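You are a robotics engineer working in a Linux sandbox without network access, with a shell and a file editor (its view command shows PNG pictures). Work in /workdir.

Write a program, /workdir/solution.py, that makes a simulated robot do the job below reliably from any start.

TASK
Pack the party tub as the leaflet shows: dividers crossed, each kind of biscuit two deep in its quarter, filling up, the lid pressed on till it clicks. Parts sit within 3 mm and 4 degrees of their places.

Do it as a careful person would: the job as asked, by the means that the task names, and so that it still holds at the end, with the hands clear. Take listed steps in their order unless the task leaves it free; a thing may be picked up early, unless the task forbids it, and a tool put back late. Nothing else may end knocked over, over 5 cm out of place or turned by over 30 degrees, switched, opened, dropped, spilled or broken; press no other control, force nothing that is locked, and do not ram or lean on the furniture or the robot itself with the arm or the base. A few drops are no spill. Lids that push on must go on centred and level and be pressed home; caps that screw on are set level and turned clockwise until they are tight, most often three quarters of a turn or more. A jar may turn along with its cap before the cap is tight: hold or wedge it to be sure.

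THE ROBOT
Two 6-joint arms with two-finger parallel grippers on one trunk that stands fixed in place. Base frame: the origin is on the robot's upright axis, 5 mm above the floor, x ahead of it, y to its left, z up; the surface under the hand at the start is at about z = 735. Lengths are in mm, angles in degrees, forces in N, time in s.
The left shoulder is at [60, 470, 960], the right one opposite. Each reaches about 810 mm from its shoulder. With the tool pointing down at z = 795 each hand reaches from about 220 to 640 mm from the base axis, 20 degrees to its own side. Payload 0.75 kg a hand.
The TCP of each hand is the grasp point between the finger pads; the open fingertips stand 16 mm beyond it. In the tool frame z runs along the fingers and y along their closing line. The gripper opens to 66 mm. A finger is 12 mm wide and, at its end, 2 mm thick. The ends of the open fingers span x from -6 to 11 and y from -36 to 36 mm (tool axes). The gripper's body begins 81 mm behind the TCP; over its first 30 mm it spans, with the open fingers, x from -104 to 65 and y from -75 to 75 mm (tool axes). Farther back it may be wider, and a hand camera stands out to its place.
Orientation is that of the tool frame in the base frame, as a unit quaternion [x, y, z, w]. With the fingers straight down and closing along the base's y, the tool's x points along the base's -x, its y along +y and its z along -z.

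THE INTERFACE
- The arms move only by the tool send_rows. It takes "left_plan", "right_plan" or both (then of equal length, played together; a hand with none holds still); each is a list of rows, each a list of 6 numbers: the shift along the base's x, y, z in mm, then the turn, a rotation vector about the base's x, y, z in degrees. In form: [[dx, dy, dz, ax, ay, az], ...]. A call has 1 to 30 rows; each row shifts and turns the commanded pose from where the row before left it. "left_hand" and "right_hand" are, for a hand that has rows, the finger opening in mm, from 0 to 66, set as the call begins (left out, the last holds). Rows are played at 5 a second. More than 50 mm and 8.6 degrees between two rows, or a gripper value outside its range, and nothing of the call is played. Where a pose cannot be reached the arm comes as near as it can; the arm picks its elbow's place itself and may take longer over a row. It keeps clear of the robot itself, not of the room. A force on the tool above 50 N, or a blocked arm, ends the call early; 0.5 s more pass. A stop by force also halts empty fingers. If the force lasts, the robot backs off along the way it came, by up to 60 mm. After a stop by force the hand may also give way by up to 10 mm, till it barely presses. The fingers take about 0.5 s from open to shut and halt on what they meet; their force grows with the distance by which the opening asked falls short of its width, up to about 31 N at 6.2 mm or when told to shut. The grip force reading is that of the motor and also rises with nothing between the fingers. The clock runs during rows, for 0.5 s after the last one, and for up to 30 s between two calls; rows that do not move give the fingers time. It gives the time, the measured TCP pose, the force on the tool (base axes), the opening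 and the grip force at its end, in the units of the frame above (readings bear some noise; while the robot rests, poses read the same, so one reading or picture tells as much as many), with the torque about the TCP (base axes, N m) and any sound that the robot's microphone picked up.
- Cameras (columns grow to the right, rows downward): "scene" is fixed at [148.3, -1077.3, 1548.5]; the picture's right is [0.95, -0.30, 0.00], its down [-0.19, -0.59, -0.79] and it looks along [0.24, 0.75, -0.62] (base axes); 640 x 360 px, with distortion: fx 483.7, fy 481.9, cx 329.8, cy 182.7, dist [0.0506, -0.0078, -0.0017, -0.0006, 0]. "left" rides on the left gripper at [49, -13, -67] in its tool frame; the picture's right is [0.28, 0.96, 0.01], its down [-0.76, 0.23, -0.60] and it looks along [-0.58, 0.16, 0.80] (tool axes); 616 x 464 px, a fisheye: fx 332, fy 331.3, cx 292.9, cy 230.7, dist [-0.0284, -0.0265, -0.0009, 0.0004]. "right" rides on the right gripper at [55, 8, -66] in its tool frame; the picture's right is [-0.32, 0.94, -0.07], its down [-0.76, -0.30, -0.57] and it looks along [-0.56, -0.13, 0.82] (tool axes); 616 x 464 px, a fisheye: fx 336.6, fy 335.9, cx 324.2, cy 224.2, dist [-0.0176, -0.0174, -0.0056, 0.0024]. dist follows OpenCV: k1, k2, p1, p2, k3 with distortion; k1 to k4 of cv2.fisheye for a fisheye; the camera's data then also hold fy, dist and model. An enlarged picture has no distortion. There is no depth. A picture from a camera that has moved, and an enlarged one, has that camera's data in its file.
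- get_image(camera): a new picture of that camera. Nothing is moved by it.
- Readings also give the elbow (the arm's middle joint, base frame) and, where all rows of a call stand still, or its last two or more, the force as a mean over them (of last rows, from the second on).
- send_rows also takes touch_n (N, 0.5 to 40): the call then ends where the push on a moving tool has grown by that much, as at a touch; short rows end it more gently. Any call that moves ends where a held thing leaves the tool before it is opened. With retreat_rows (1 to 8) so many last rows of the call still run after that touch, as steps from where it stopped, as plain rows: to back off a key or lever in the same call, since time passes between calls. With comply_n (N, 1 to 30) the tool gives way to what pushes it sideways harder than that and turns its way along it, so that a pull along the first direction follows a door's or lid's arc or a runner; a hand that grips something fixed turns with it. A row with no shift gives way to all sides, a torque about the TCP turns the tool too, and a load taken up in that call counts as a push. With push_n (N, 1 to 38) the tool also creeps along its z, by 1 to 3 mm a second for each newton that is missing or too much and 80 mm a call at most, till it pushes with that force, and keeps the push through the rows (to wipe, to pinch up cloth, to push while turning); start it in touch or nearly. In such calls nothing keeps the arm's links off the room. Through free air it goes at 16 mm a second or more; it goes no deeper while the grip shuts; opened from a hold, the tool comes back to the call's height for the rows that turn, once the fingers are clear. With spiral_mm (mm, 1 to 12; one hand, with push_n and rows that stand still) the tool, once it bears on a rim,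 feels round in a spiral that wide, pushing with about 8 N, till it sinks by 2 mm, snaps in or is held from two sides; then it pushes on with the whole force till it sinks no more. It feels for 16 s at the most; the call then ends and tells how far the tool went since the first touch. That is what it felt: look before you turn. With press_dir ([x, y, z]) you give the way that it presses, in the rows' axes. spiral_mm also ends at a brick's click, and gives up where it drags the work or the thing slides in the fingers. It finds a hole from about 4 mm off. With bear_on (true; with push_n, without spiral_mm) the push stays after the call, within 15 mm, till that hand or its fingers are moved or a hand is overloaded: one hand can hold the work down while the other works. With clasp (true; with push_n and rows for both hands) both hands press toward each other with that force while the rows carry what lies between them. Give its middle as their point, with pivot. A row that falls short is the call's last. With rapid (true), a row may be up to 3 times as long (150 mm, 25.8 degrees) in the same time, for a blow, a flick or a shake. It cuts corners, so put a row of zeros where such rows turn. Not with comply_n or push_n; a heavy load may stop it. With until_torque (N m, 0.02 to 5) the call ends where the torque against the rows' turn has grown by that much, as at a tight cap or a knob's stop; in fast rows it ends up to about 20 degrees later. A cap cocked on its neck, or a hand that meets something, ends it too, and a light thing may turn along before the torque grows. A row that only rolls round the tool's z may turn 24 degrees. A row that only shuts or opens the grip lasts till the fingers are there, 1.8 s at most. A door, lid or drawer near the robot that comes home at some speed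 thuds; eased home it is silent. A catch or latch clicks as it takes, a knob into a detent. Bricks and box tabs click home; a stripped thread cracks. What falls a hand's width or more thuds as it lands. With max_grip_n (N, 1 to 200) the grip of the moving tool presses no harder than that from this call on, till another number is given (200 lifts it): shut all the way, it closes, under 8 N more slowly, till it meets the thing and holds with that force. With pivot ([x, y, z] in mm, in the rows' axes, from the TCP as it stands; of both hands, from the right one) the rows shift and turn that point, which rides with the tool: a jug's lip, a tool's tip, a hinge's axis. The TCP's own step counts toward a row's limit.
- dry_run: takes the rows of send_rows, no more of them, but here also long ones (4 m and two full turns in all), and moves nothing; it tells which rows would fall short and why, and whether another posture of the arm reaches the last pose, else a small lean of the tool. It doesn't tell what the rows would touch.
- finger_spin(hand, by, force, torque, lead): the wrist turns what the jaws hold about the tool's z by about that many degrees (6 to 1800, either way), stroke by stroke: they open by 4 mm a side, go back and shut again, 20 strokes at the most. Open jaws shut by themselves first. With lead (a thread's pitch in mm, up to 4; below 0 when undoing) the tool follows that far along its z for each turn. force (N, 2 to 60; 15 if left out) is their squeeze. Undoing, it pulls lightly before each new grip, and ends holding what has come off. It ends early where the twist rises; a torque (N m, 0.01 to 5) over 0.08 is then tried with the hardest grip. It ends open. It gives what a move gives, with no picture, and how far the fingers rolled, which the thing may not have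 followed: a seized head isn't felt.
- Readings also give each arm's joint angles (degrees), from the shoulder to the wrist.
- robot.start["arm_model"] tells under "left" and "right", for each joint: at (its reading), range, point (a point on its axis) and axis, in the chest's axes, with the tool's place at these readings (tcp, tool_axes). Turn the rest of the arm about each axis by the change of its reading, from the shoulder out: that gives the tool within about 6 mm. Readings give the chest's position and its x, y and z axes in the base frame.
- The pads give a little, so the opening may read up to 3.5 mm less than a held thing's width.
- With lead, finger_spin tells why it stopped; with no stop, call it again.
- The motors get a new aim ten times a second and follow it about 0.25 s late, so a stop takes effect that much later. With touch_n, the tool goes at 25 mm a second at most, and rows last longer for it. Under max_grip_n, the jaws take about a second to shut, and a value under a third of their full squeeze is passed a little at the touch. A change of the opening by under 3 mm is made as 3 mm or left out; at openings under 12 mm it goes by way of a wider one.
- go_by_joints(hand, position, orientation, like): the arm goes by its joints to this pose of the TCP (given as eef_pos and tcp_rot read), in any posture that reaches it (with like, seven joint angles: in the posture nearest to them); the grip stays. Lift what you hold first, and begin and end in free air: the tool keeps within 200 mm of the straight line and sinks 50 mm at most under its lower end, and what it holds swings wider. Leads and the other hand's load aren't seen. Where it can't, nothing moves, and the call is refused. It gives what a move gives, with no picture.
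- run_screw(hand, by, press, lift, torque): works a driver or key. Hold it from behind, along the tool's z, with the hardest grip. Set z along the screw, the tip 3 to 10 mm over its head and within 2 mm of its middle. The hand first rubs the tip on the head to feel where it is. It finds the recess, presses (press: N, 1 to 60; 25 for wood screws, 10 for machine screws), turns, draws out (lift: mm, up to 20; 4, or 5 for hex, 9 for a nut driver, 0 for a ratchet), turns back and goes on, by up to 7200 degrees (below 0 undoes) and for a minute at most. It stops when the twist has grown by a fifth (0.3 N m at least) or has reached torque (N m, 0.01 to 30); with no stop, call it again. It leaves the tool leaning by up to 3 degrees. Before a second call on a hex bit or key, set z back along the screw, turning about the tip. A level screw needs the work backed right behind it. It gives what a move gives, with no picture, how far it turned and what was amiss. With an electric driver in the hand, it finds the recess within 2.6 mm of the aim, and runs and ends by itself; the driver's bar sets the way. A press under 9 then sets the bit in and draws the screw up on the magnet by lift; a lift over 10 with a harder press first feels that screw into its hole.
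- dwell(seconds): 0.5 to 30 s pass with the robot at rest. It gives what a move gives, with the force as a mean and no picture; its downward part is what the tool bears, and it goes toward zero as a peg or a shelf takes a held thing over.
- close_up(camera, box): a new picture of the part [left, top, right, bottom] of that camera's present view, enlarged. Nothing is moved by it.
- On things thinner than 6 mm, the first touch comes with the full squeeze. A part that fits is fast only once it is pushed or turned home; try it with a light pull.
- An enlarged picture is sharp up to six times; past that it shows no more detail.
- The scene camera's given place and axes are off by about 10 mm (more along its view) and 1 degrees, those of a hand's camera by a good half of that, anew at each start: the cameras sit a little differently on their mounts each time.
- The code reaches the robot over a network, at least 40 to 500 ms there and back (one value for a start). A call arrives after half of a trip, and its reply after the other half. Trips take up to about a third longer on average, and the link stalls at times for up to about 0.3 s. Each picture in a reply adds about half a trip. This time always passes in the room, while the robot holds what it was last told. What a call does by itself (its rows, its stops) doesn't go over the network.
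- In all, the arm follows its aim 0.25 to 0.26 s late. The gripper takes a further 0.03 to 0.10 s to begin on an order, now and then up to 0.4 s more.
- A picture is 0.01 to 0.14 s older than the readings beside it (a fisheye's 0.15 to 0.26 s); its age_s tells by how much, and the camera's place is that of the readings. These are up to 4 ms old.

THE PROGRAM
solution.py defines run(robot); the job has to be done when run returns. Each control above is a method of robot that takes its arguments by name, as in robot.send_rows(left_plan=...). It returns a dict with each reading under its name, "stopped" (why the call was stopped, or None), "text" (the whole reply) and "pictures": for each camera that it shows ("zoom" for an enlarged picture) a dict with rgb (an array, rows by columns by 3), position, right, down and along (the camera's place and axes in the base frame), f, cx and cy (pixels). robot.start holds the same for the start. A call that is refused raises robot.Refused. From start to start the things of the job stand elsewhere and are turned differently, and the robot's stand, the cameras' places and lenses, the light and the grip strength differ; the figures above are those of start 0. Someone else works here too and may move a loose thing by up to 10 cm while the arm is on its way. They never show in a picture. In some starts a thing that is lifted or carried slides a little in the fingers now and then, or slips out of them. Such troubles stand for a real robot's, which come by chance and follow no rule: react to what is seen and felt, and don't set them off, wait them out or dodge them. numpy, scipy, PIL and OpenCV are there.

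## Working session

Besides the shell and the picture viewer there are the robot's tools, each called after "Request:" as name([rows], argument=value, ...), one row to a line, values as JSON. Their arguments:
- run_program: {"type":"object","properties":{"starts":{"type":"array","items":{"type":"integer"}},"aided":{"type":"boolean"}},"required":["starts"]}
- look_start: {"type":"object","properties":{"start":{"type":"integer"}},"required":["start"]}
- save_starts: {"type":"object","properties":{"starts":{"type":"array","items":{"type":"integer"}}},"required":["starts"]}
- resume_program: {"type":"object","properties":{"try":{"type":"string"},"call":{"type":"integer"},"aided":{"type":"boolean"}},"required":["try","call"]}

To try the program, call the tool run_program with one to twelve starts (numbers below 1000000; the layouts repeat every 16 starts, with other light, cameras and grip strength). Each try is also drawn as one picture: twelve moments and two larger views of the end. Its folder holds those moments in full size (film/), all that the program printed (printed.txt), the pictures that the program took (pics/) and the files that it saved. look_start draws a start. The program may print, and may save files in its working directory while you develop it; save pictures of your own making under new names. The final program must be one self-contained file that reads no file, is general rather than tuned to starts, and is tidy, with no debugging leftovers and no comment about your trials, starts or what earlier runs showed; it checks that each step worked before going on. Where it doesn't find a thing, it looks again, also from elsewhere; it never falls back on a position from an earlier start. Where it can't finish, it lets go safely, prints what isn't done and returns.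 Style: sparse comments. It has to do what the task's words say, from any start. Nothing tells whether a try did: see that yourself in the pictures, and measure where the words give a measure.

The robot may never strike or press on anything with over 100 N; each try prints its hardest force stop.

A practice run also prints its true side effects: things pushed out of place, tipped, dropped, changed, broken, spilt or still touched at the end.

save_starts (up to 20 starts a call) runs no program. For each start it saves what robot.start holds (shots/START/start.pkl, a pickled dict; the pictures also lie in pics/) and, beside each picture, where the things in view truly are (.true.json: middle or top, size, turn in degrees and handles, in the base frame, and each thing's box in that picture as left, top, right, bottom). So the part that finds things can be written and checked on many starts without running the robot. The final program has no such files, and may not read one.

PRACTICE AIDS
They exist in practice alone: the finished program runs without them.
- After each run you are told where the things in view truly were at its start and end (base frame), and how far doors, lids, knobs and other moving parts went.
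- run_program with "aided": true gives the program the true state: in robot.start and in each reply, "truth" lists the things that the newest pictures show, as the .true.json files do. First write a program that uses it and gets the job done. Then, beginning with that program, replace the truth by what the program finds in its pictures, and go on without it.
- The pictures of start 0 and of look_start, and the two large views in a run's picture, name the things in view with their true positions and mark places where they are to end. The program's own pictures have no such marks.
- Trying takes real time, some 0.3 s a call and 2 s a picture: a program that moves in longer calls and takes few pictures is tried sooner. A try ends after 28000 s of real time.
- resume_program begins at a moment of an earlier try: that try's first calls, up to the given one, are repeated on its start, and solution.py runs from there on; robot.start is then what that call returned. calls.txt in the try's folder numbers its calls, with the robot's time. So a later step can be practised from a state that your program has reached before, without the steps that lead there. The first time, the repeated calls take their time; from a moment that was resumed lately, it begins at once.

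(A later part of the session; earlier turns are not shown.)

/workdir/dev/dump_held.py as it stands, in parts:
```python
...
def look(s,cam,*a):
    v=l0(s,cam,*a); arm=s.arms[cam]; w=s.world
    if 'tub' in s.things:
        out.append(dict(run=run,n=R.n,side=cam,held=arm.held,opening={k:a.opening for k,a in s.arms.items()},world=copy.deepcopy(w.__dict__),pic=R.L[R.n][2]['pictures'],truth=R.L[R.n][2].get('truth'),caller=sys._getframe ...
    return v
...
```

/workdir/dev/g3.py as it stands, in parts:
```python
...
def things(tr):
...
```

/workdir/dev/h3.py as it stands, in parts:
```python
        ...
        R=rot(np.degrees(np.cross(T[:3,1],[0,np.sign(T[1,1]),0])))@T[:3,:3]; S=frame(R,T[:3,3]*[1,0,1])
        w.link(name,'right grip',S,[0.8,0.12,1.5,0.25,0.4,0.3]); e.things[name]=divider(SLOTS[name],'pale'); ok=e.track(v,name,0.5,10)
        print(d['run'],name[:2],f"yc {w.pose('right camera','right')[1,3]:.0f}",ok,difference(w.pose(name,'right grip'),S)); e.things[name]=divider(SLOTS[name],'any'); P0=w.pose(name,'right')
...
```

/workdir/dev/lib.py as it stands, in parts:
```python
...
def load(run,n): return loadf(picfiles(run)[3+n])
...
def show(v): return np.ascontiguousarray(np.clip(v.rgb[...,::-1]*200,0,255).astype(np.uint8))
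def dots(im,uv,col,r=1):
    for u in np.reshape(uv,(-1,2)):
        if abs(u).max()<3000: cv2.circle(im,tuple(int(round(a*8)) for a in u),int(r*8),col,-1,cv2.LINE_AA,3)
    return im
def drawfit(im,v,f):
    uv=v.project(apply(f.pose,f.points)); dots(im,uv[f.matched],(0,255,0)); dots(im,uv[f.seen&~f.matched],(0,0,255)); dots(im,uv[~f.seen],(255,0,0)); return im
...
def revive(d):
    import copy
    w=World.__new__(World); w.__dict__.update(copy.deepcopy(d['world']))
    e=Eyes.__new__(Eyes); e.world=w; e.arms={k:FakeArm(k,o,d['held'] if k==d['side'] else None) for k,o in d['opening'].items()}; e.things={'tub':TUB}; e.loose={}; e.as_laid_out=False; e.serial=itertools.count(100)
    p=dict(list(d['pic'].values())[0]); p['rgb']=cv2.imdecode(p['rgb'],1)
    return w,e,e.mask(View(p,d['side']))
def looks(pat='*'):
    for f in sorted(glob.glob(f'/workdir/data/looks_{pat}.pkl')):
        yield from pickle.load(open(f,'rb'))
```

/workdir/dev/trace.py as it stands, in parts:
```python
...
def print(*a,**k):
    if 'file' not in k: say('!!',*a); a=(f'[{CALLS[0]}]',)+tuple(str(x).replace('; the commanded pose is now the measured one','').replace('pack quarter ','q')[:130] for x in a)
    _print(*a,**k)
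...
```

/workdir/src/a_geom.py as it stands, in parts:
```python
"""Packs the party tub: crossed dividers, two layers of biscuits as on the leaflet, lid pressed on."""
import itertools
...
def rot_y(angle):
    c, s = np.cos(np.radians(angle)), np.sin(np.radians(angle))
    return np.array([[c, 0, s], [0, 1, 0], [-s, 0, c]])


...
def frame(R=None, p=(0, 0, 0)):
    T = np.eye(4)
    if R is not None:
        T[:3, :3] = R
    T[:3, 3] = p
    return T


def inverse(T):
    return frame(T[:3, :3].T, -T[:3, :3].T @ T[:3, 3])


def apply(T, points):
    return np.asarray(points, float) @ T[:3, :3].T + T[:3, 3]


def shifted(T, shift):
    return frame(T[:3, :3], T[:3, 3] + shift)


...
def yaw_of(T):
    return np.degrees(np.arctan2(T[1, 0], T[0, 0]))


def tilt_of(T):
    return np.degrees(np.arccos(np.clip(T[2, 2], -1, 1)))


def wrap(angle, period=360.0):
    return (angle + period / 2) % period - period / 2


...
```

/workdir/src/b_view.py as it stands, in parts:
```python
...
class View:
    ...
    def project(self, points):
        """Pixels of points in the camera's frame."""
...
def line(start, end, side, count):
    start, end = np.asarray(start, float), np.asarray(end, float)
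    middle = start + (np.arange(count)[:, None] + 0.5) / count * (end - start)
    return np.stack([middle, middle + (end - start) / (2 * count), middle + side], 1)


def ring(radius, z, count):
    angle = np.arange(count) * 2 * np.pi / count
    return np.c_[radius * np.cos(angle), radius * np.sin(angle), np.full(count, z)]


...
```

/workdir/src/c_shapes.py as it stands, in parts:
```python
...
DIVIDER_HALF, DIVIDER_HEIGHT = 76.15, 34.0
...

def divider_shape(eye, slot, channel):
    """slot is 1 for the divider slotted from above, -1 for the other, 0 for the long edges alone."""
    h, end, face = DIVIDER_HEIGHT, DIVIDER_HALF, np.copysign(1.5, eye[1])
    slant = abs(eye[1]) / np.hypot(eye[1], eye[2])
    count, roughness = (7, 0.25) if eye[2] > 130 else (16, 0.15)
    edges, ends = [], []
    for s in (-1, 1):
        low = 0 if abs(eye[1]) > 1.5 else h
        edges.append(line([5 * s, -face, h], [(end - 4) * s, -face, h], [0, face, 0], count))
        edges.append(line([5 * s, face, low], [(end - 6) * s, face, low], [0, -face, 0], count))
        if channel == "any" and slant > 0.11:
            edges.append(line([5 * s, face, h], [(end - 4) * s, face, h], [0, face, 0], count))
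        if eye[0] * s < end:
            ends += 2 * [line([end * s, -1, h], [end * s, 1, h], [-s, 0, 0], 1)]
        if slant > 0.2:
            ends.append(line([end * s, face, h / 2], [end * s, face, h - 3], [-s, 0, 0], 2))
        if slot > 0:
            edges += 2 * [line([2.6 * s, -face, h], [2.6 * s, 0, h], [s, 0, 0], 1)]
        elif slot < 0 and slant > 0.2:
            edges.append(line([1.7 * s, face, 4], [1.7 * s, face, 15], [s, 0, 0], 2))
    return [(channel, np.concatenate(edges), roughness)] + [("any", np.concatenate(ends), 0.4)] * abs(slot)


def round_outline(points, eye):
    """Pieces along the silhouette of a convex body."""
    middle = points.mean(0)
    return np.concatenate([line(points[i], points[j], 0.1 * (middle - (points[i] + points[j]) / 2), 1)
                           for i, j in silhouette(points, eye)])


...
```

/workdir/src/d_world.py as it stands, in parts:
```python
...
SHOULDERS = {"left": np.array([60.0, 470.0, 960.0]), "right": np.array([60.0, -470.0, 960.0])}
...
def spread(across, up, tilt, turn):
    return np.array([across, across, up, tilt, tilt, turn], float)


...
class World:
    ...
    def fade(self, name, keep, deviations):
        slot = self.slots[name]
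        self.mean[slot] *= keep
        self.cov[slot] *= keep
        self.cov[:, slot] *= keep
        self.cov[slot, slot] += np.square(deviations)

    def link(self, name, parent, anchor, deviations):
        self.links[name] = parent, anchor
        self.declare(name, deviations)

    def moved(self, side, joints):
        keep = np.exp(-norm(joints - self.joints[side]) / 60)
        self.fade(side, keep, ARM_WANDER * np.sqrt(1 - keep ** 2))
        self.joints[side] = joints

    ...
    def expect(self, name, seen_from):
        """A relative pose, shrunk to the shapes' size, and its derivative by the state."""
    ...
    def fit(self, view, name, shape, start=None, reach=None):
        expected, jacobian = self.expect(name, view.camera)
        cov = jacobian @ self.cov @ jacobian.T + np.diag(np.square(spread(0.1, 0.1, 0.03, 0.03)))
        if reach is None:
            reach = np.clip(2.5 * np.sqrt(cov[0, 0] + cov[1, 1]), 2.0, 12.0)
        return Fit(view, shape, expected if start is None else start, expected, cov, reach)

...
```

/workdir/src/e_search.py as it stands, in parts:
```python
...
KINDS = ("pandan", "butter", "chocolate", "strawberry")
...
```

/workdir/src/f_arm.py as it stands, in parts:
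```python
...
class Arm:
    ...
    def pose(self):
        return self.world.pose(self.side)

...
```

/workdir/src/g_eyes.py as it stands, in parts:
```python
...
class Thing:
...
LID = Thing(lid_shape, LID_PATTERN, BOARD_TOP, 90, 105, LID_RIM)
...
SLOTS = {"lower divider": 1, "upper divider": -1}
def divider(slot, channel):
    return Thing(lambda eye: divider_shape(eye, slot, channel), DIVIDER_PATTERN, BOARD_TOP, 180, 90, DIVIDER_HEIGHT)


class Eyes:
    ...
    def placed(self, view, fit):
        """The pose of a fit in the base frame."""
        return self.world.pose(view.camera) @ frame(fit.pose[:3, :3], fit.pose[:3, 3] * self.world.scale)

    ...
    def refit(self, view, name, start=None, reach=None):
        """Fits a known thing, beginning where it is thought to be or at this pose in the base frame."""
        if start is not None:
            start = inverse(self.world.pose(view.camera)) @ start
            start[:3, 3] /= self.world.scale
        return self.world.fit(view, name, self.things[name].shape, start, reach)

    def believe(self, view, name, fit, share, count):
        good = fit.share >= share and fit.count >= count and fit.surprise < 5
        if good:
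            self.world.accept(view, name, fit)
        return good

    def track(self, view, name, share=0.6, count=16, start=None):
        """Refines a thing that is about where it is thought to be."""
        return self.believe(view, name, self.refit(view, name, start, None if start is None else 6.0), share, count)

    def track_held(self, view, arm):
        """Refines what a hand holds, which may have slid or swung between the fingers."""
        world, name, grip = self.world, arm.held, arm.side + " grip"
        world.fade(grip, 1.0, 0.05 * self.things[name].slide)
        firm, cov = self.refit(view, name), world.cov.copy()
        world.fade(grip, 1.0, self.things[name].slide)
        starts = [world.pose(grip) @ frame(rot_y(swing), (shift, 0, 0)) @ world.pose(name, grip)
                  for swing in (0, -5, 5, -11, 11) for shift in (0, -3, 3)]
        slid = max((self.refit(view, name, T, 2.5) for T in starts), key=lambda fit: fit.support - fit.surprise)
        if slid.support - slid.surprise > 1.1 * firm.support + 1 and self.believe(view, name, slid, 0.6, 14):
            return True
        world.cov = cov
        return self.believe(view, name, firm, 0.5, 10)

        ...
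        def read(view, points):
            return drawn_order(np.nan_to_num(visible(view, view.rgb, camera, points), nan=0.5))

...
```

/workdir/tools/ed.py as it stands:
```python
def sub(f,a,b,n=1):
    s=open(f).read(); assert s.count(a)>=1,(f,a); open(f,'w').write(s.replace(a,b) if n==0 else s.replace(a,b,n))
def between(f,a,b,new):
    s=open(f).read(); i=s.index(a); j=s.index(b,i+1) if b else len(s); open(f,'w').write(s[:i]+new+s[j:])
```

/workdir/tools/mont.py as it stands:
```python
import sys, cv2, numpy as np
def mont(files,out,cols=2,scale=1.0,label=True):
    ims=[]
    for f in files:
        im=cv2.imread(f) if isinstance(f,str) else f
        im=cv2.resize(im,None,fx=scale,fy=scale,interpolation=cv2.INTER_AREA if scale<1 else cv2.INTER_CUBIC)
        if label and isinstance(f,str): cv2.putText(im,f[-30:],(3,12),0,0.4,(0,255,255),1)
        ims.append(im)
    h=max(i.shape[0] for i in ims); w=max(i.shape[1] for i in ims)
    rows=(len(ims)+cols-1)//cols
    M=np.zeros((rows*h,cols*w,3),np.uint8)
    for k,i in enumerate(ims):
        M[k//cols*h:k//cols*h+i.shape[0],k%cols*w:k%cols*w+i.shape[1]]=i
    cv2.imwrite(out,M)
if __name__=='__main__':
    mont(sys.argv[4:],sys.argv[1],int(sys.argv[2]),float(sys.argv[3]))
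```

View /workdir/view/a.png

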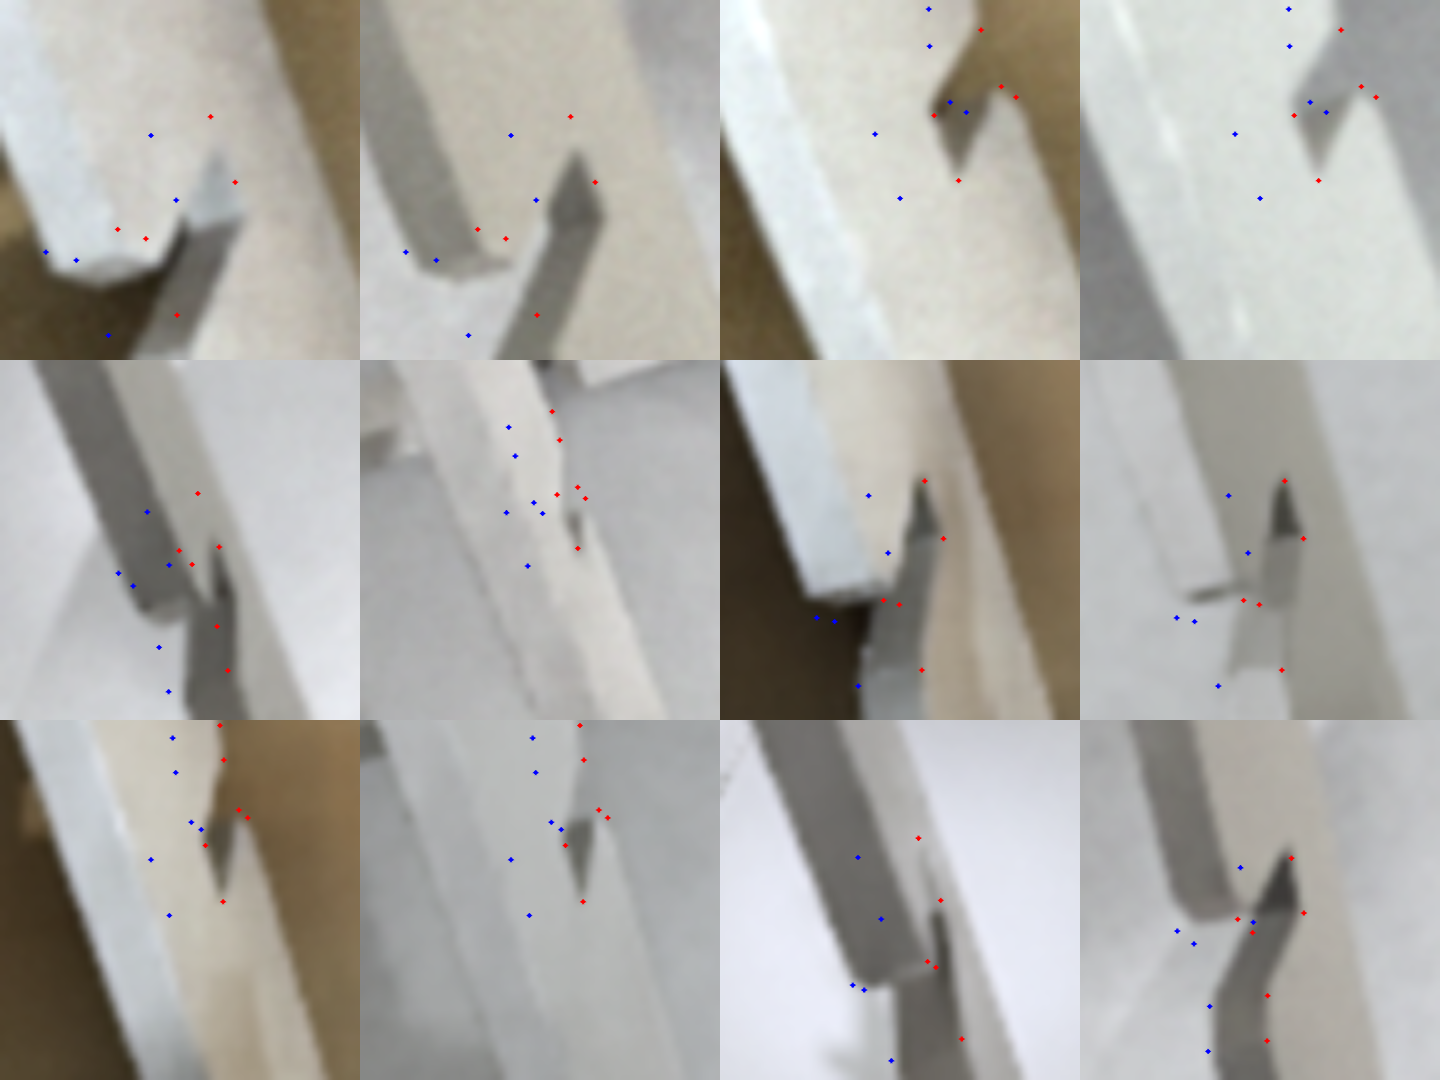

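```bash
cd /workdir && cat > /tmp/e.py <<'E'
import sys; sys.path.insert(0,'tools')
from ed import *
between('src/c_shapes.py','def divider_shape','def round_outline','''def divider_shape(eye, slot, channel):
    """slot is 1 for the divider slotted from above, -1 for the other, 0 for the long edges alone."""
    h, end, face = DIVIDER_HEIGHT, DIVIDER_HALF, np.copysign(1.5, eye[1])
    slant = abs(eye[1]) / np.hypot(eye[1], eye[2])
    count, roughness = (7, 0.25) if eye[2] > 130 else (14, 0.15)
    edges, ends, cut = [], [], []
    for s in (-1, 1):
        low = 0 if abs(eye[1]) > 1.5 else h
        edges.append(line([5 * s, -face, h], [(end - 4) * s, -face, h], [0, face, 0], count))
        edges.append(line([5 * s, face, low], [(end - 6) * s, face, low], [0, -face, 0], count))
        if channel == "any" and slant > 0.11:
            edges.append(line([5 * s, face, h], [(end - 4) * s, face, h], [0, face, 0], count))
        if eye[0] * s < end:
            ends += 2 * [line([end * s, -1, h], [end * s, 1, h], [-s, 0, 0], 1)]
        if slant > 0.12:
            ends.append(line([end * s, face, h / 2], [end * s, face, h - 3], [-s, 0, 0], 2))
        if slant > 0.06:
            cut.append(line([1.7 * s, face, 17 + slot], [1.7 * s, face, 17 + 13 * slot], [s, 0, 0], 3))
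        if slot > 0 and eye[0] * s > -0.1 * eye[2]:
            x, z = (3.4, h) if eye[0] * s > 0.42 * (eye[2] - h) else (1.7, h - 4)
            cut += 2 * [line([x * s, -1.2, z], [x * s, 1.2, z], [s, 0, 0], 1)]
        elif slot > 0:
            cut.append(line([1.7 * s, -face, 24], [1.7 * s, -face, 30], [s, 0, 0], 2))
    marks = [("any", np.concatenate(pieces), rough) for pieces, rough in ((ends, 0.4), (cut, 0.12)) if pieces and slot]
    return [(channel, np.concatenate(edges), roughness)] + marks


''')
between('src/g_eyes.py','        starts = [world.pose(grip) @ frame(rot_y(swing)','            return True\n        world.cov','''        starts = [world.pose(grip) @ frame(rot_y(swing)) @ world.pose(name, grip) for swing in (0, -5, 5, -11, 11)]
        slid = self.best_fit(view, name, starts)
        starts = [shifted(self.placed(view, slid), shift * world.pose(grip)[:3, 0]) for shift in range(-4, 5, 2)]
        slid = self.best_fit(view, name, starts, 1.3)
        if slid.support - slid.surprise > firm.support + 1.5 and self.believe(view, name, slid, 0.6, 14):
''')
sub('src/g_eyes.py','''    def believe(self''','''    def best_fit(self, view, name, starts, reach=2.5):
        return max((self.refit(view, name, T, reach) for T in starts), key=lambda fit: fit.support - fit.surprise)

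    def believe(self''')
sub('dev/h3.py',"ok=e.track(v,name,0.5,10)","ok=e.track_held(v,arm); print(w['right grip'][[0,2,4]],end=''); w.links[name]=('right grip',inverse(frame(p=G))@w.pose(name,'right')); w.mean[w.slots[name]]=0; w.mean[w.slots['right grip']]=0")
sub('dev/h3.py',"[0.8,0.12,1.5","[1.2,0.12,1.5")
E
python3 /tmp/e.py; time python3 dev/h3.py | sed 's/  */ /g; s/\[ /[/g'
```

```text
[-0.0 -0.0 0.0]014_start0 lo yc 10 True [-0.4 -0.2 -0.9 0.1 0.2 0.0]
 34 1 [0.0 -0.0 0.0] 32/33 tilt 0/0 | [0.3 1.3 -2.7]->[-0.0 -0.2 -0.2] | [2.6 -1.4 -3.1]->[0.0 -0.3 -0.3]
 41 1 [0.0 0.0 -0.1] 32/33 tilt 0/1 | [-4.7 -2.5 -2.7]->[-0.2 0.1 -0.8] | [0.8 -0.3 -3.3]->[-0.1 0.2 -0.7]
[-0.0 -0.0 -0.0]014_start0 up yc 10 True [-0.3 -0.1 -1.3 -0.1 -0.0 0.1]
 68 1 [-0.0 -0.0 -0.1] 27/28 tilt 0/0 | [1.8 -1.5 -2.3]->[1.7 -1.5 -2.3] | [-2.0 -0.3 1.1]->[0.1 -0.5 -0.8]
 72 1 [-0.1 0.1 -0.2] 26/28 tilt 0/1 | [-1.3 1.6 -6.3]->[-0.2 0.6 -0.7] | [2.7 0.5 7.3]->[-0.3 0.5 -0.5]
[0.0 -0.0 0.1]014_start1 lo yc 18 True [0.8 -0.1 -3.2 -0.1 0.1 -0.1]
 37 1 [0.0 -0.0 0.0] 27/29 tilt 0/0 | [3.6 0.7 -0.0]->[0.0 0.1 0.2] | [-2.6 0.9 -5.9]->[-0.1 -0.2 -0.0]
 43 1 [-0.1 0.5 -3.5] 29/30 tilt 3/3 | [-0.9 3.5 1.6]->[-0.1 0.8 -3.1] | [3.2 1.3 0.3]->[-0.1 0.6 -3.3]
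[0.0 -0.0 0.0]014_start1 up yc 18 True [0.3 -0.1 -2.6 0.0 0.0 0.0]
 66 1 [-0.0 -0.0 0.0] 25/25 tilt 1/0 | [2.0 3.6 -3.3]->[0.0 -0.2 -0.2] | [0.1 0.4 -1.9]->[0.2 0.2 -1.4]
 71 1 [0.0 0.0 -0.1] 22/25 tilt 1/0 | [-2.6 1.2 -3.8]->[0.4 -0.7 -1.4] | [-0.6 -0.9 1.2]->[0.5 -0.9 -1.6]
[-0.0 -0.0 0.0]014_start2 lo yc 23 True [-1.5 -0.0 -1.4 0.0 0.1 0.1]
 35 1 [-0.0 0.0 -0.0] 34/35 tilt 0/0 | [0.3 -2.7 2.5]->[-0.0 -0.1 -0.1] | [-0.3 1.7 -3.6]->[-0.1 -0.0 -0.0]
 42 1 [-0.1 -0.1 0.1] 34/36 tilt 0/0 | [-4.5 -1.2 -0.4]->[-0.1 -0.4 -0.4] | [1.4 2.8 4.2]->[-0.2 -0.2 -0.1]
[0.0 -0.0 0.0]014_start2 up yc 23 True [0.4 -0.0 -1.1 0.1 -0.0 -0.0]
 66 1 [0.0 0.0 -0.0] 30/31 tilt 0/0 | [1.6 0.2 -0.7]->[0.1 -0.0 -0.2] | [-2.8 -1.1 -5.2]->[-3.6 -0.2 -0.2]
 71 1 [0.5 -0.5 -1.8] 31/31 tilt 2/1 | [0.7 -0.0 7.0]->[0.2 -0.6 -1.5] | [-4.7 0.7 1.9]->[-3.2 -0.5 -1.5]
[0.0 -0.0 0.0]014_start3 lo yc 16 True [0.5 -0.1 -2.1 -0.0 0.0 0.1]
 34 1 [0.0 0.0 -0.0] 33/35 tilt 0/1 | [0.6 -3.8 -4.0]->[-0.1 -0.5 -0.6] | [-0.6 -1.7 -0.1]->[-0.0 -0.2 -0.3]
 39 1 [-0.0 0.0 -0.2] 35/35 tilt 0/0 | [0.6 -2.4 2.6]->[-0.2 -0.8 -1.6] | [-1.1 3.6 0.4]->[-1.1 3.6 0.4]X
[-0.0 -0.0 0.0]014_start3 up yc 16 True [-0.4 -0.1 -1.5 0.0 0.0 -0.0]
 63 1 [-0.0 -0.0 0.0] 33/33 tilt 0/0 | [3.3 2.1 4.6]->[-0.1 0.1 0.3] | [1.2 -2.9 -9.7]->[-0.3 -0.5 -0.3]
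 69 1 [0.1 -0.8 -1.8] 33/33 tilt 2/0 | [-0.4 1.2 -2.2]->[-0.3 0.7 -0.9] | [-1.0 0.7 -9.7]->[-0.1 -1.1 -2.0]
[-0.0 -0.0 0.1]017_start0 lo yc 10 True [-2.6 -0.0 -1.4 -0.1 0.3 -0.0]
 35 1 [-0.0 -0.0 0.0] 31/32 tilt 0/0 | [2.2 -0.6 -6.4]->[-0.1 -0.3 -0.1] | [-0.9 -1.3 -8.0]->[-0.1 -0.4 -0.2]
 42 1 [-0.0 0.0 -0.1] 31/32 tilt 0/0 | [1.6 0.3 -2.4]->[-0.1 0.2 -0.3] | [0.3 -1.6 -1.0]->[0.2 -1.4 -1.0]
[-0.0 0.0 -0.0]017_start0 up yc 10 True [-0.7 0.0 0.0 0.0 -0.1 0.2]
 64 1 [-0.0 -0.0 -0.1] 27/28 tilt 0/0 | [-0.0 -1.7 -0.4]->[-0.0 -1.7 -0.5] | [-1.3 -1.0 5.0]->[0.1 -0.8 -1.0]
 71 1 [0.0 0.0 0.1] 28/28 tilt 0/0 | [-0.9 -1.4 6.0]->[-0.3 0.6 1.4] | [-2.5 -3.5 -15.5]->[-4.4 -0.7 0.9]
[-0.0 -0.0 0.0]017_start3 lo yc 16 True [-1.6 -0.0 -2.4 -0.1 0.1 0.1]
 35 1 [-0.0 0.0 -0.0] 33/35 tilt 0/0 | [2.6 1.7 8.8]->[-0.3 0.1 0.3] | [-0.8 -0.6 1.0]->[-0.1 -0.1 -0.2]
 41 1 [0.1 -0.0 -0.1] 34/35 tilt 0/1 | [2.1 1.6 -3.3]->[0.1 -0.8 -1.0] | [-1.7 -1.4 -5.3]->[0.0 -1.1 -1.5]
[0.0 -0.0 -0.0]017_start3 up yc 16 True [1.4 -0.1 -2.0 -0.1 -0.1 -0.1]
 62 1 [0.0 -0.0 0.0] 27/28 tilt 0/0 
 70 1 [0.0 0.0 -0.1] 27/28 tilt 0/1 | [-0.0 -1.2 -7.1]->[0.2 -0.6 -1.4] | [5.5 -1.6 -4.9]->[5.6 -1.7 -4.6]
 80 1 [1.1 -0.9 -7.2] 28/29 tilt 7/5 
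 82 1 [1.4 -0.8 -7.5] 25/29 tilt 8/5 
 91 1 [2.7 -0.6 -7.2] 27/31 tilt 7/5 
 100 1 [2.5 -0.6 -6.8] 26/30 tilt 7/4 
[0.0 -0.0 0.0]017_start4 lo yc 17 True [0.6 -0.1 -1.9 -0.0 0.1 -0.1]
 33 1 [0.0 0.0 -0.0] 30/31 tilt 0/0 | [0.1 -2.6 2.3]->[-0.0 -0.2 -0.2] | [-0.4 -5.9 -5.4]->[-0.1 -0.7 -0.8]
 39 1 [-0.8 -1.0 -1.9] 31/32 tilt 2/1 | [-1.3 -2.3 3.2]->[-0.9 -1.1 -2.0] | [-1.9 -0.6 -6.3]->[-0.9 -1.2 -2.2]
[0.0 -0.0 0.0]017_start4 up yc 17 True [0.3 -0.0 -0.9 -0.0 0.0 0.0]
 64 1 [0.0 0.0 -0.0] 26/26 tilt 0/0 | [2.4 1.1 1.3]->[2.5 1.1 1.4] | [-0.3 0.1 -1.3]->[-0.2 0.0 -0.9]
 72 1 [0.0 0.0 -0.2] 25/26 tilt 0/0 | [2.5 2.1 -4.0]->[3.6 -0.2 -0.8] | [-1.8 0.7 -5.5]->[0.2 -0.6 -1.1]
[-2.0 -0.6 0.7]017_start5 lo yc 17 True [-2.2 -0.0 -1.1 0.0 0.7 -0.0]
 34 1 [0.1 -0.0 0.2] 35/35 tilt 1/0 | [1.9 0.8 0.3]->[0.1 -0.0 0.1] | [0.6 1.3 1.8]->[0.0 0.0 0.2]
 40 1 [-0.0 -0.0 -0.1] 34/35 tilt 0/0 | [0.6 2.4 -5.2]->[-0.2 -0.5 -1.2] | [2.9 -0.5 -1.0]->[-0.2 -0.6 -1.3]
 50 1 [0.0 -0.6 -10.6] 32/34 tilt 10/10 
 53 1 [-0.4 0.5 -10.7] 34/35 tilt 10/10 
 62 1 [-0.2 0.1 -13.0] 36/36 tilt 13/12 
 69 1 [-0.3 0.2 -13.5] 36/36 tilt 13/14 
[-0.0 -0.0 0.0]017_start6 lo yc 7 True [-0.5 -0.1 -0.1 -0.1 0.2 0.0]
 41 1 [-0.0 0.0 0.0] 36/37 tilt 1/0 | [3.4 -3.1 -2.0]->[0.1 -0.1 0.1] | [2.9 -0.7 4.2]->[-0.0 -0.1 0.1]
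 47 1 [-0.0 0.0 -0.0] 34/37 tilt 1/1 | [-2.8 1.9 -4.1]->[-0.4 -0.7 -2.0] | [0.2 -1.5 1.8]->[-1.1 -0.9 -1.3]
[0.0 -0.0 0.0]017_start7 lo yc 18 True [0.5 -0.1 -2.3 -0.1 0.1 -0.0]
 33 1 [0.0 0.0 -0.0] 30/32 tilt 0/0 | [1.5 -2.2 4.7]->[-0.0 0.0 0.1] | [0.5 -2.2 -4.3]->[-0.1 -0.2 -0.3]
 39 1 [-0.0 0.1 -0.2] 32/33 tilt 0/1 | [-1.6 -2.0 -5.0]->[-0.2 -0.4 -1.1] | [1.6 -0.4 2.7]->[-0.1 -0.2 -0.7]
[-0.0 -0.0 0.0]017_start7 up yc 18 True [-0.3 -0.0 -1.7 -0.0 0.0 0.1]
 62 1 [0.0 0.0 -0.0] 28/28 tilt 0/0 | [3.2 0.7 -1.8]->[3.3 0.5 -1.3] | [-2.9 -2.7 -5.6]->[0.1 -0.5 -0.8]
 67 1 [0.0 -0.0 0.1] 29/29 tilt 0/1 | [-0.8 0.1 -1.6]->[-0.5 -0.1 -0.9] | [-1.5 -0.9 5.1]->[-0.0 -0.4 -0.1]
real	0m32.151s
user	0m32.188s
sys	0m0.084s
```

```bash
cd /workdir && sed -i 's/firm.support + 1.5 and/firm.support + 2.5 and/' src/g_eyes.py && cat > dev/l1.py <<'E'
exec(open('/workdir/dev/lib.py').read())
D=[]; on={}
for d in looks('017*'):
    if d['caller']=='take_lid': on[d['run']]=1
    if on.get(d['run']): D.append(d)
pickle.dump(D,open('/workdir/data/held_lid.pkl','wb'))
print([(d['run'][9:],d['n'],d['caller'][:4]) for d in D if d['caller']!='locate'])
E
python3 dev/l1.py
```

```text
[('0', 387, 'take'), ('0', 394, 'hove'), ('0', 396, 'hove'), ('0', 407, 'hove'), ('0', 427, 'pres'), ('4', 397, 'take'), ('4', 403, 'hove'), ('4', 405, 'hove'), ('4', 416, 'hove'), ('4', 429, 'hove'), ('4', 436, 'hove'), ('4', 449, 'hove'), ('4', 458, 'hove'), ('4', 460, 'hove'), ('4', 473, 'hove'), ('4', 480, 'hove'), ('4', 489, 'hove'), ('4', 496, 'hove'), ('4', 516, 'pres'), ('7', 320, 'take'), ('7', 326, 'hove'), ('7', 328, 'hove'), ('7', 335, 'hove'), ('7', 351, 'hove'), ('7', 367, 'hove'), ('7', 382, 'hove'), ('7', 395, 'hove'), ('7', 397, 'hove'), ('7', 408, 'hove'), ('7', 423, 'hove'), ('7', 439, 'hove'), ('7',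 456, 'hove'), ('7', 460, 'hove'), ('7', 476, 'hove'), ('7', 491, 'hove'), ('7', 505, 'hove'), ('7', 522, 'hove'), ('7', 541, 'pres')]
```

```bash
cd /workdir && cat > dev/l2.py <<'E'
exec(open('/workdir/dev/lib.py').read())
D=pickle.load(open('/workdir/data/held_lid.pkl','rb'))
ims=[show(revive(d)[2]) for d in D if (d['run'][9:],d['n']) in (('0',394),('0',407),('0',427),('4',403),('4',405),('4',516),('7',326),('7',328),('7',541))]
mont(ims,'/workdir/view/a.png',3,0.8)
E
python3 dev/l2.py
```

```text
(no output)
```

View /workdir/view/a.png

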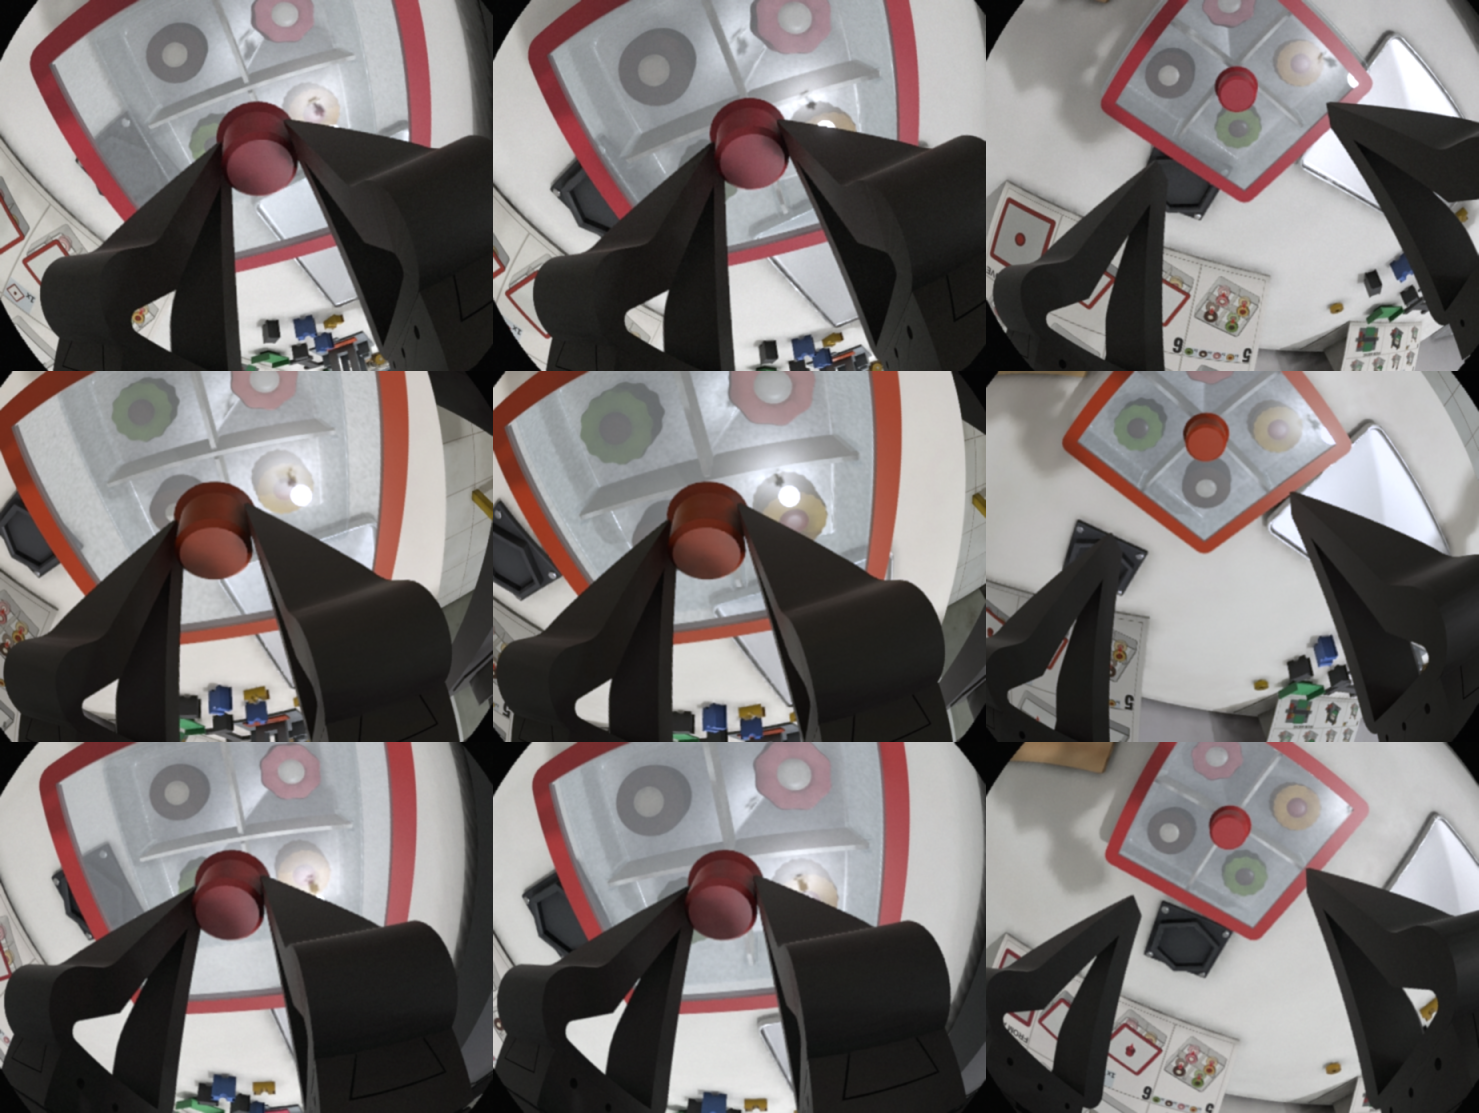

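```bash
cd /workdir && cat > dev/l3.py <<'E'
exec(open('/workdir/dev/lib.py').read())
np.set_printoptions(precision=1)
D=pickle.load(open('/workdir/data/held_lid.pkl','rb')); G=np.array([3.4,0,10]); ims=[]; run=None
girth=dict(zip(KINDS,(0.99, 1.003, 1.014, 0.993)))
for d in D:
    if d['caller']!='hover': continue
    if d['run']!=run:
        run=d['run']; w,e,v=revive(d); arm=e.arms['right']; T=w.pose('lid','right'); cnt=0
        w.link('right grip','right',frame(p=G),np.zeros(6)); w.link('lid','right grip',inverse(frame(p=G))@T,spread(1.5,1,1.5,2)); e.things['lid']=LID
        for n in d['contents']: e.things[n]=divider(SLOTS[n],'any') if n in SLOTS else Thing(partial(biscuit_shape,girth=girth[n.split()[0]],channel='any'),None,0,1,50,12)
    else:
        v=revive(d)[2]
        for s in SHOULDERS: w.moved(s,d['world']['joints'][s])
    cnt+=1
    if cnt>5: continue
    w.fade('tub',1.0,spread(1.5,0,0,0.7))
    ok=e.track_held(v,arm); f=e.refit(v,'lid'); im=drawfit(show(v),v,f); s=f"lid {int(ok)} {f.count}/{f.seen.sum()} {w['right grip']}"
    v.hidden+=cv2.dilate((v.channels['red']>0.6).astype(np.float32),np.ones((7,7),np.uint8))
    for n in d['contents']:
        f=e.refit(v,n); g=e.believe(v,n,f,0.65,14); s+=f" {n[:2]}{f.count}/{f.seen.sum()}{'' if g else 'X'}"; drawfit(im,v,f)
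    tr={t['name']:t for t in d['truth']}; L,T=w.pose('lid'),w.pose('tub'); k=w.scale
    print(run[9:],d['n'],s,'\n     est',apply(L,[0,0,16*k])-apply(T,[0,0,23.4*k]),f"{wrap(yaw_of(L)-yaw_of(T),90):.1f} {tilt_of(L):.1f}",'true',np.subtract(tr['tub lid']['centre'],tr['party tub']['centre']),wrap(tr['tub lid']['yaw']-tr['party tub']['yaw'],90),tr['tub lid']['tilt'])
    if cnt<3: ims.append(im[:330])
mont(ims,'/workdir/view/a.png',2,1)
E
python3 dev/l3.py | sed 's/  */ /g; s/\[ /[/g'
```

```text
0 394 lid 1 25/28 [-0.0 0.0 -0.0 0.0 0.0 0.0] lo12/20X up41/56 bu16/23 st28/32 ch36/42 pa9/12X 
 est [-1.4 0.4 91.6] -0.0 0.3 true [0.0 0.0 91.0] 0.0 0
0 396 lid 1 25/28 [-0.0 -0.0 0.0 0.0 -0.0 -0.0] lo15/17 up14/41X bu1/4X st11/33X ch8/42X pa0/2X 
 est [-1.7 -5.3 48.7] 0.8 0.2 true [2.0 0.0 49.0] 1.0 1
0 407 lid 1 26/30 [-0.1 0.1 3.5 0.2 0.4 2.2] lo15/17 up14/39X bu0/4X st8/35X ch4/42X pa0/2X 
 est [-2.1 -7.9 46.2] -1.9 0.5 true [1.0 -2.0 47.0] -2.0 1
4 403 lid 1 26/28 [-0.0 -0.0 -0.0 -0.0 -0.0 0.0] lo15/19 up39/56 bu24/38X st15/26X pa34/42 ch10/17X 
 est [0.6 -1.5 86.8] 0.3 1.6 true [-1.0 1.0 90.0] 1.0 0
4 405 lid 1 28/28 [-0.0 -0.0 -0.0 0.0 0.0 -0.0] lo10/14X up43/52 bu7/19X st18/29X pa30/42 ch3/12X 
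 est [-0.3 -2.2 47.5] 0.3 2.3 true [-1.0 0.0 50.0] 1.0 1
4 416 lid 1 28/28 [0.0 -0.0 0.0 0.0 0.1 -0.0] lo9/15X up44/51 bu9/19X st16/32X pa25/42X ch2/11X 
 est [-0.4 -4.2 48.3] 0.3 2.0 true [0.0 -1.0 50.0] 1.0 0
4 429 lid 1 28/29 [0.0 -0.0 -0.0 0.0 0.1 -0.1] lo10/15X up44/50 bu9/18X st16/32X pa28/42 ch3/11X 
 est [-1.2 -4.2 46.9] 0.4 1.8 true [-1.0 -1.0 49.0] 1.0 0
4 436 lid 1 27/29 [-0.0 -0.0 -0.0 0.1 0.1 -0.1] lo9/14X up43/50 bu7/18X st20/33X pa27/42X ch1/9X 
 est [-0.9 -5.1 48.5] 0.5 1.8 true [-1.0 -2.0 50.0] 1.0 0
7 326 lid 1 28/28 [-0.0 0.0 0.0 -0.0 -0.0 -0.0] lo11/18X up34/56X bu22/34X st41/42 ch42/42 pa3/5X 
 est [0.1 -1.1 89.8] 0.0 0.7 true [0.0 0.0 89.0] 0.0 0
7 328 lid 1 28/29 [0.0 0.0 -0.0 0.0 -0.0 0.0] lo11/16X up35/50 bu4/8X st37/37 ch37/42 pa2/7X 
 est [-0.4 -1.0 48.4] 0.0 0.1 true [-1.0 0.0 49.0] 0.0 1
7 335 lid 1 29/29 [0.0 -0.0 -0.0 0.0 -0.0 0.0] lo10/15X up36/50 bu5/8X st38/38 ch37/42 pa2/5X 
 est [-0.3 -1.3 49.6] -0.3 1.1 true [-1.0 -1.0 50.0] 0.0 0
7 351 lid 1 28/28 [0.0 -0.0 -0.0 0.0 -0.0 0.0] lo11/17X up37/50 bu6/9X st37/37 ch38/42 pa3/5X 
 est [1.3 -0.6 47.8] -0.2 1.1 true [1.0 0.0 49.0] 0.0 0
7 367 lid 1 28/28 [0.0 -0.0 -0.0 0.0 -0.0 0.0] lo10/16X up38/50 bu5/8X st37/37 ch38/42 pa3/5X 
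 est [1.5 -0.5 46.9] 0.0 1.4 true [1.0 0.0 48.0] 0.0 1
```

View /workdir/view/a.png

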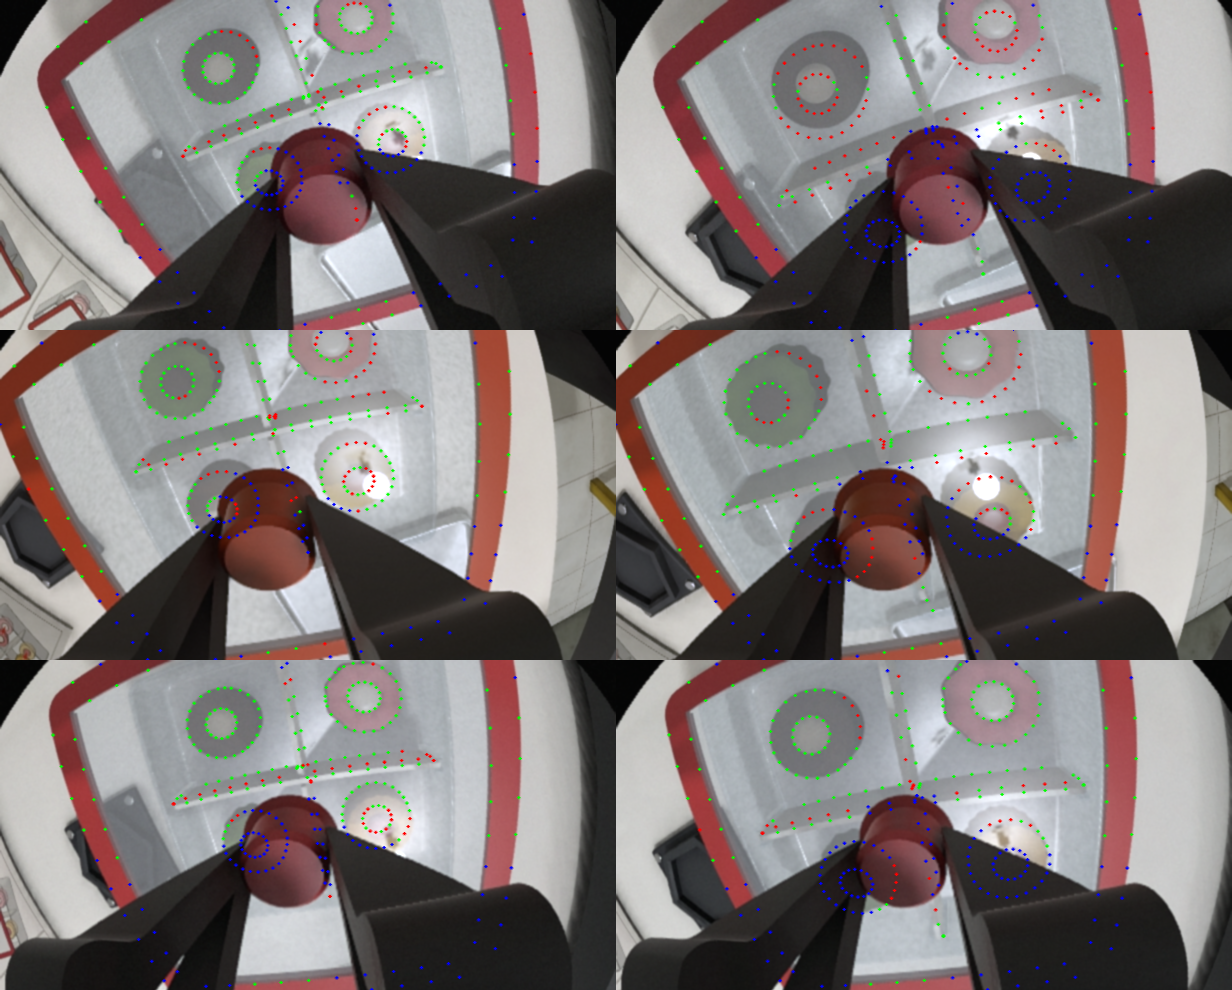

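```bash
cd /workdir && cat > dev/l4.py <<'E'
# knob profile
exec(open('/workdir/dev/lib.py').read())
D=pickle.load(open('/workdir/data/held_lid.pkl','rb')); ims=[]
for d in D:
    if d['caller']=='take_lid' or (d['run'][9:],d['n']) in (('0',394),('4',403),('7',326)):
        w,e,v=revive(d); e.things['lid']=LID; e.track(v,'lid'); C=w.expect('lid',v.camera)[0]
        c=v.project(apply(C,[0,0,20])); Z=3; o=np.round(c-[75,75]).astype(int)
        im=cv2.resize(cv2.getRectSubPix(show(v),(151,151),tuple(o+75.0)),None,fx=Z,fy=Z,interpolation=cv2.INTER_CUBIC); im=np.clip(im*1.5,0,255).astype(np.uint8)
        for r,z,col in((12,31.9,(0,255,0)),(16,10.5,(255,255,0))): dots(im,(v.project(apply(C,ring(r,z,24)))-o+.5)*Z-.5,col,1.5)
        ims.append(im)
mont(ims,'/workdir/view/a.png',3,1)
E
python3 dev/l4.py
```

```text
(no output)
```

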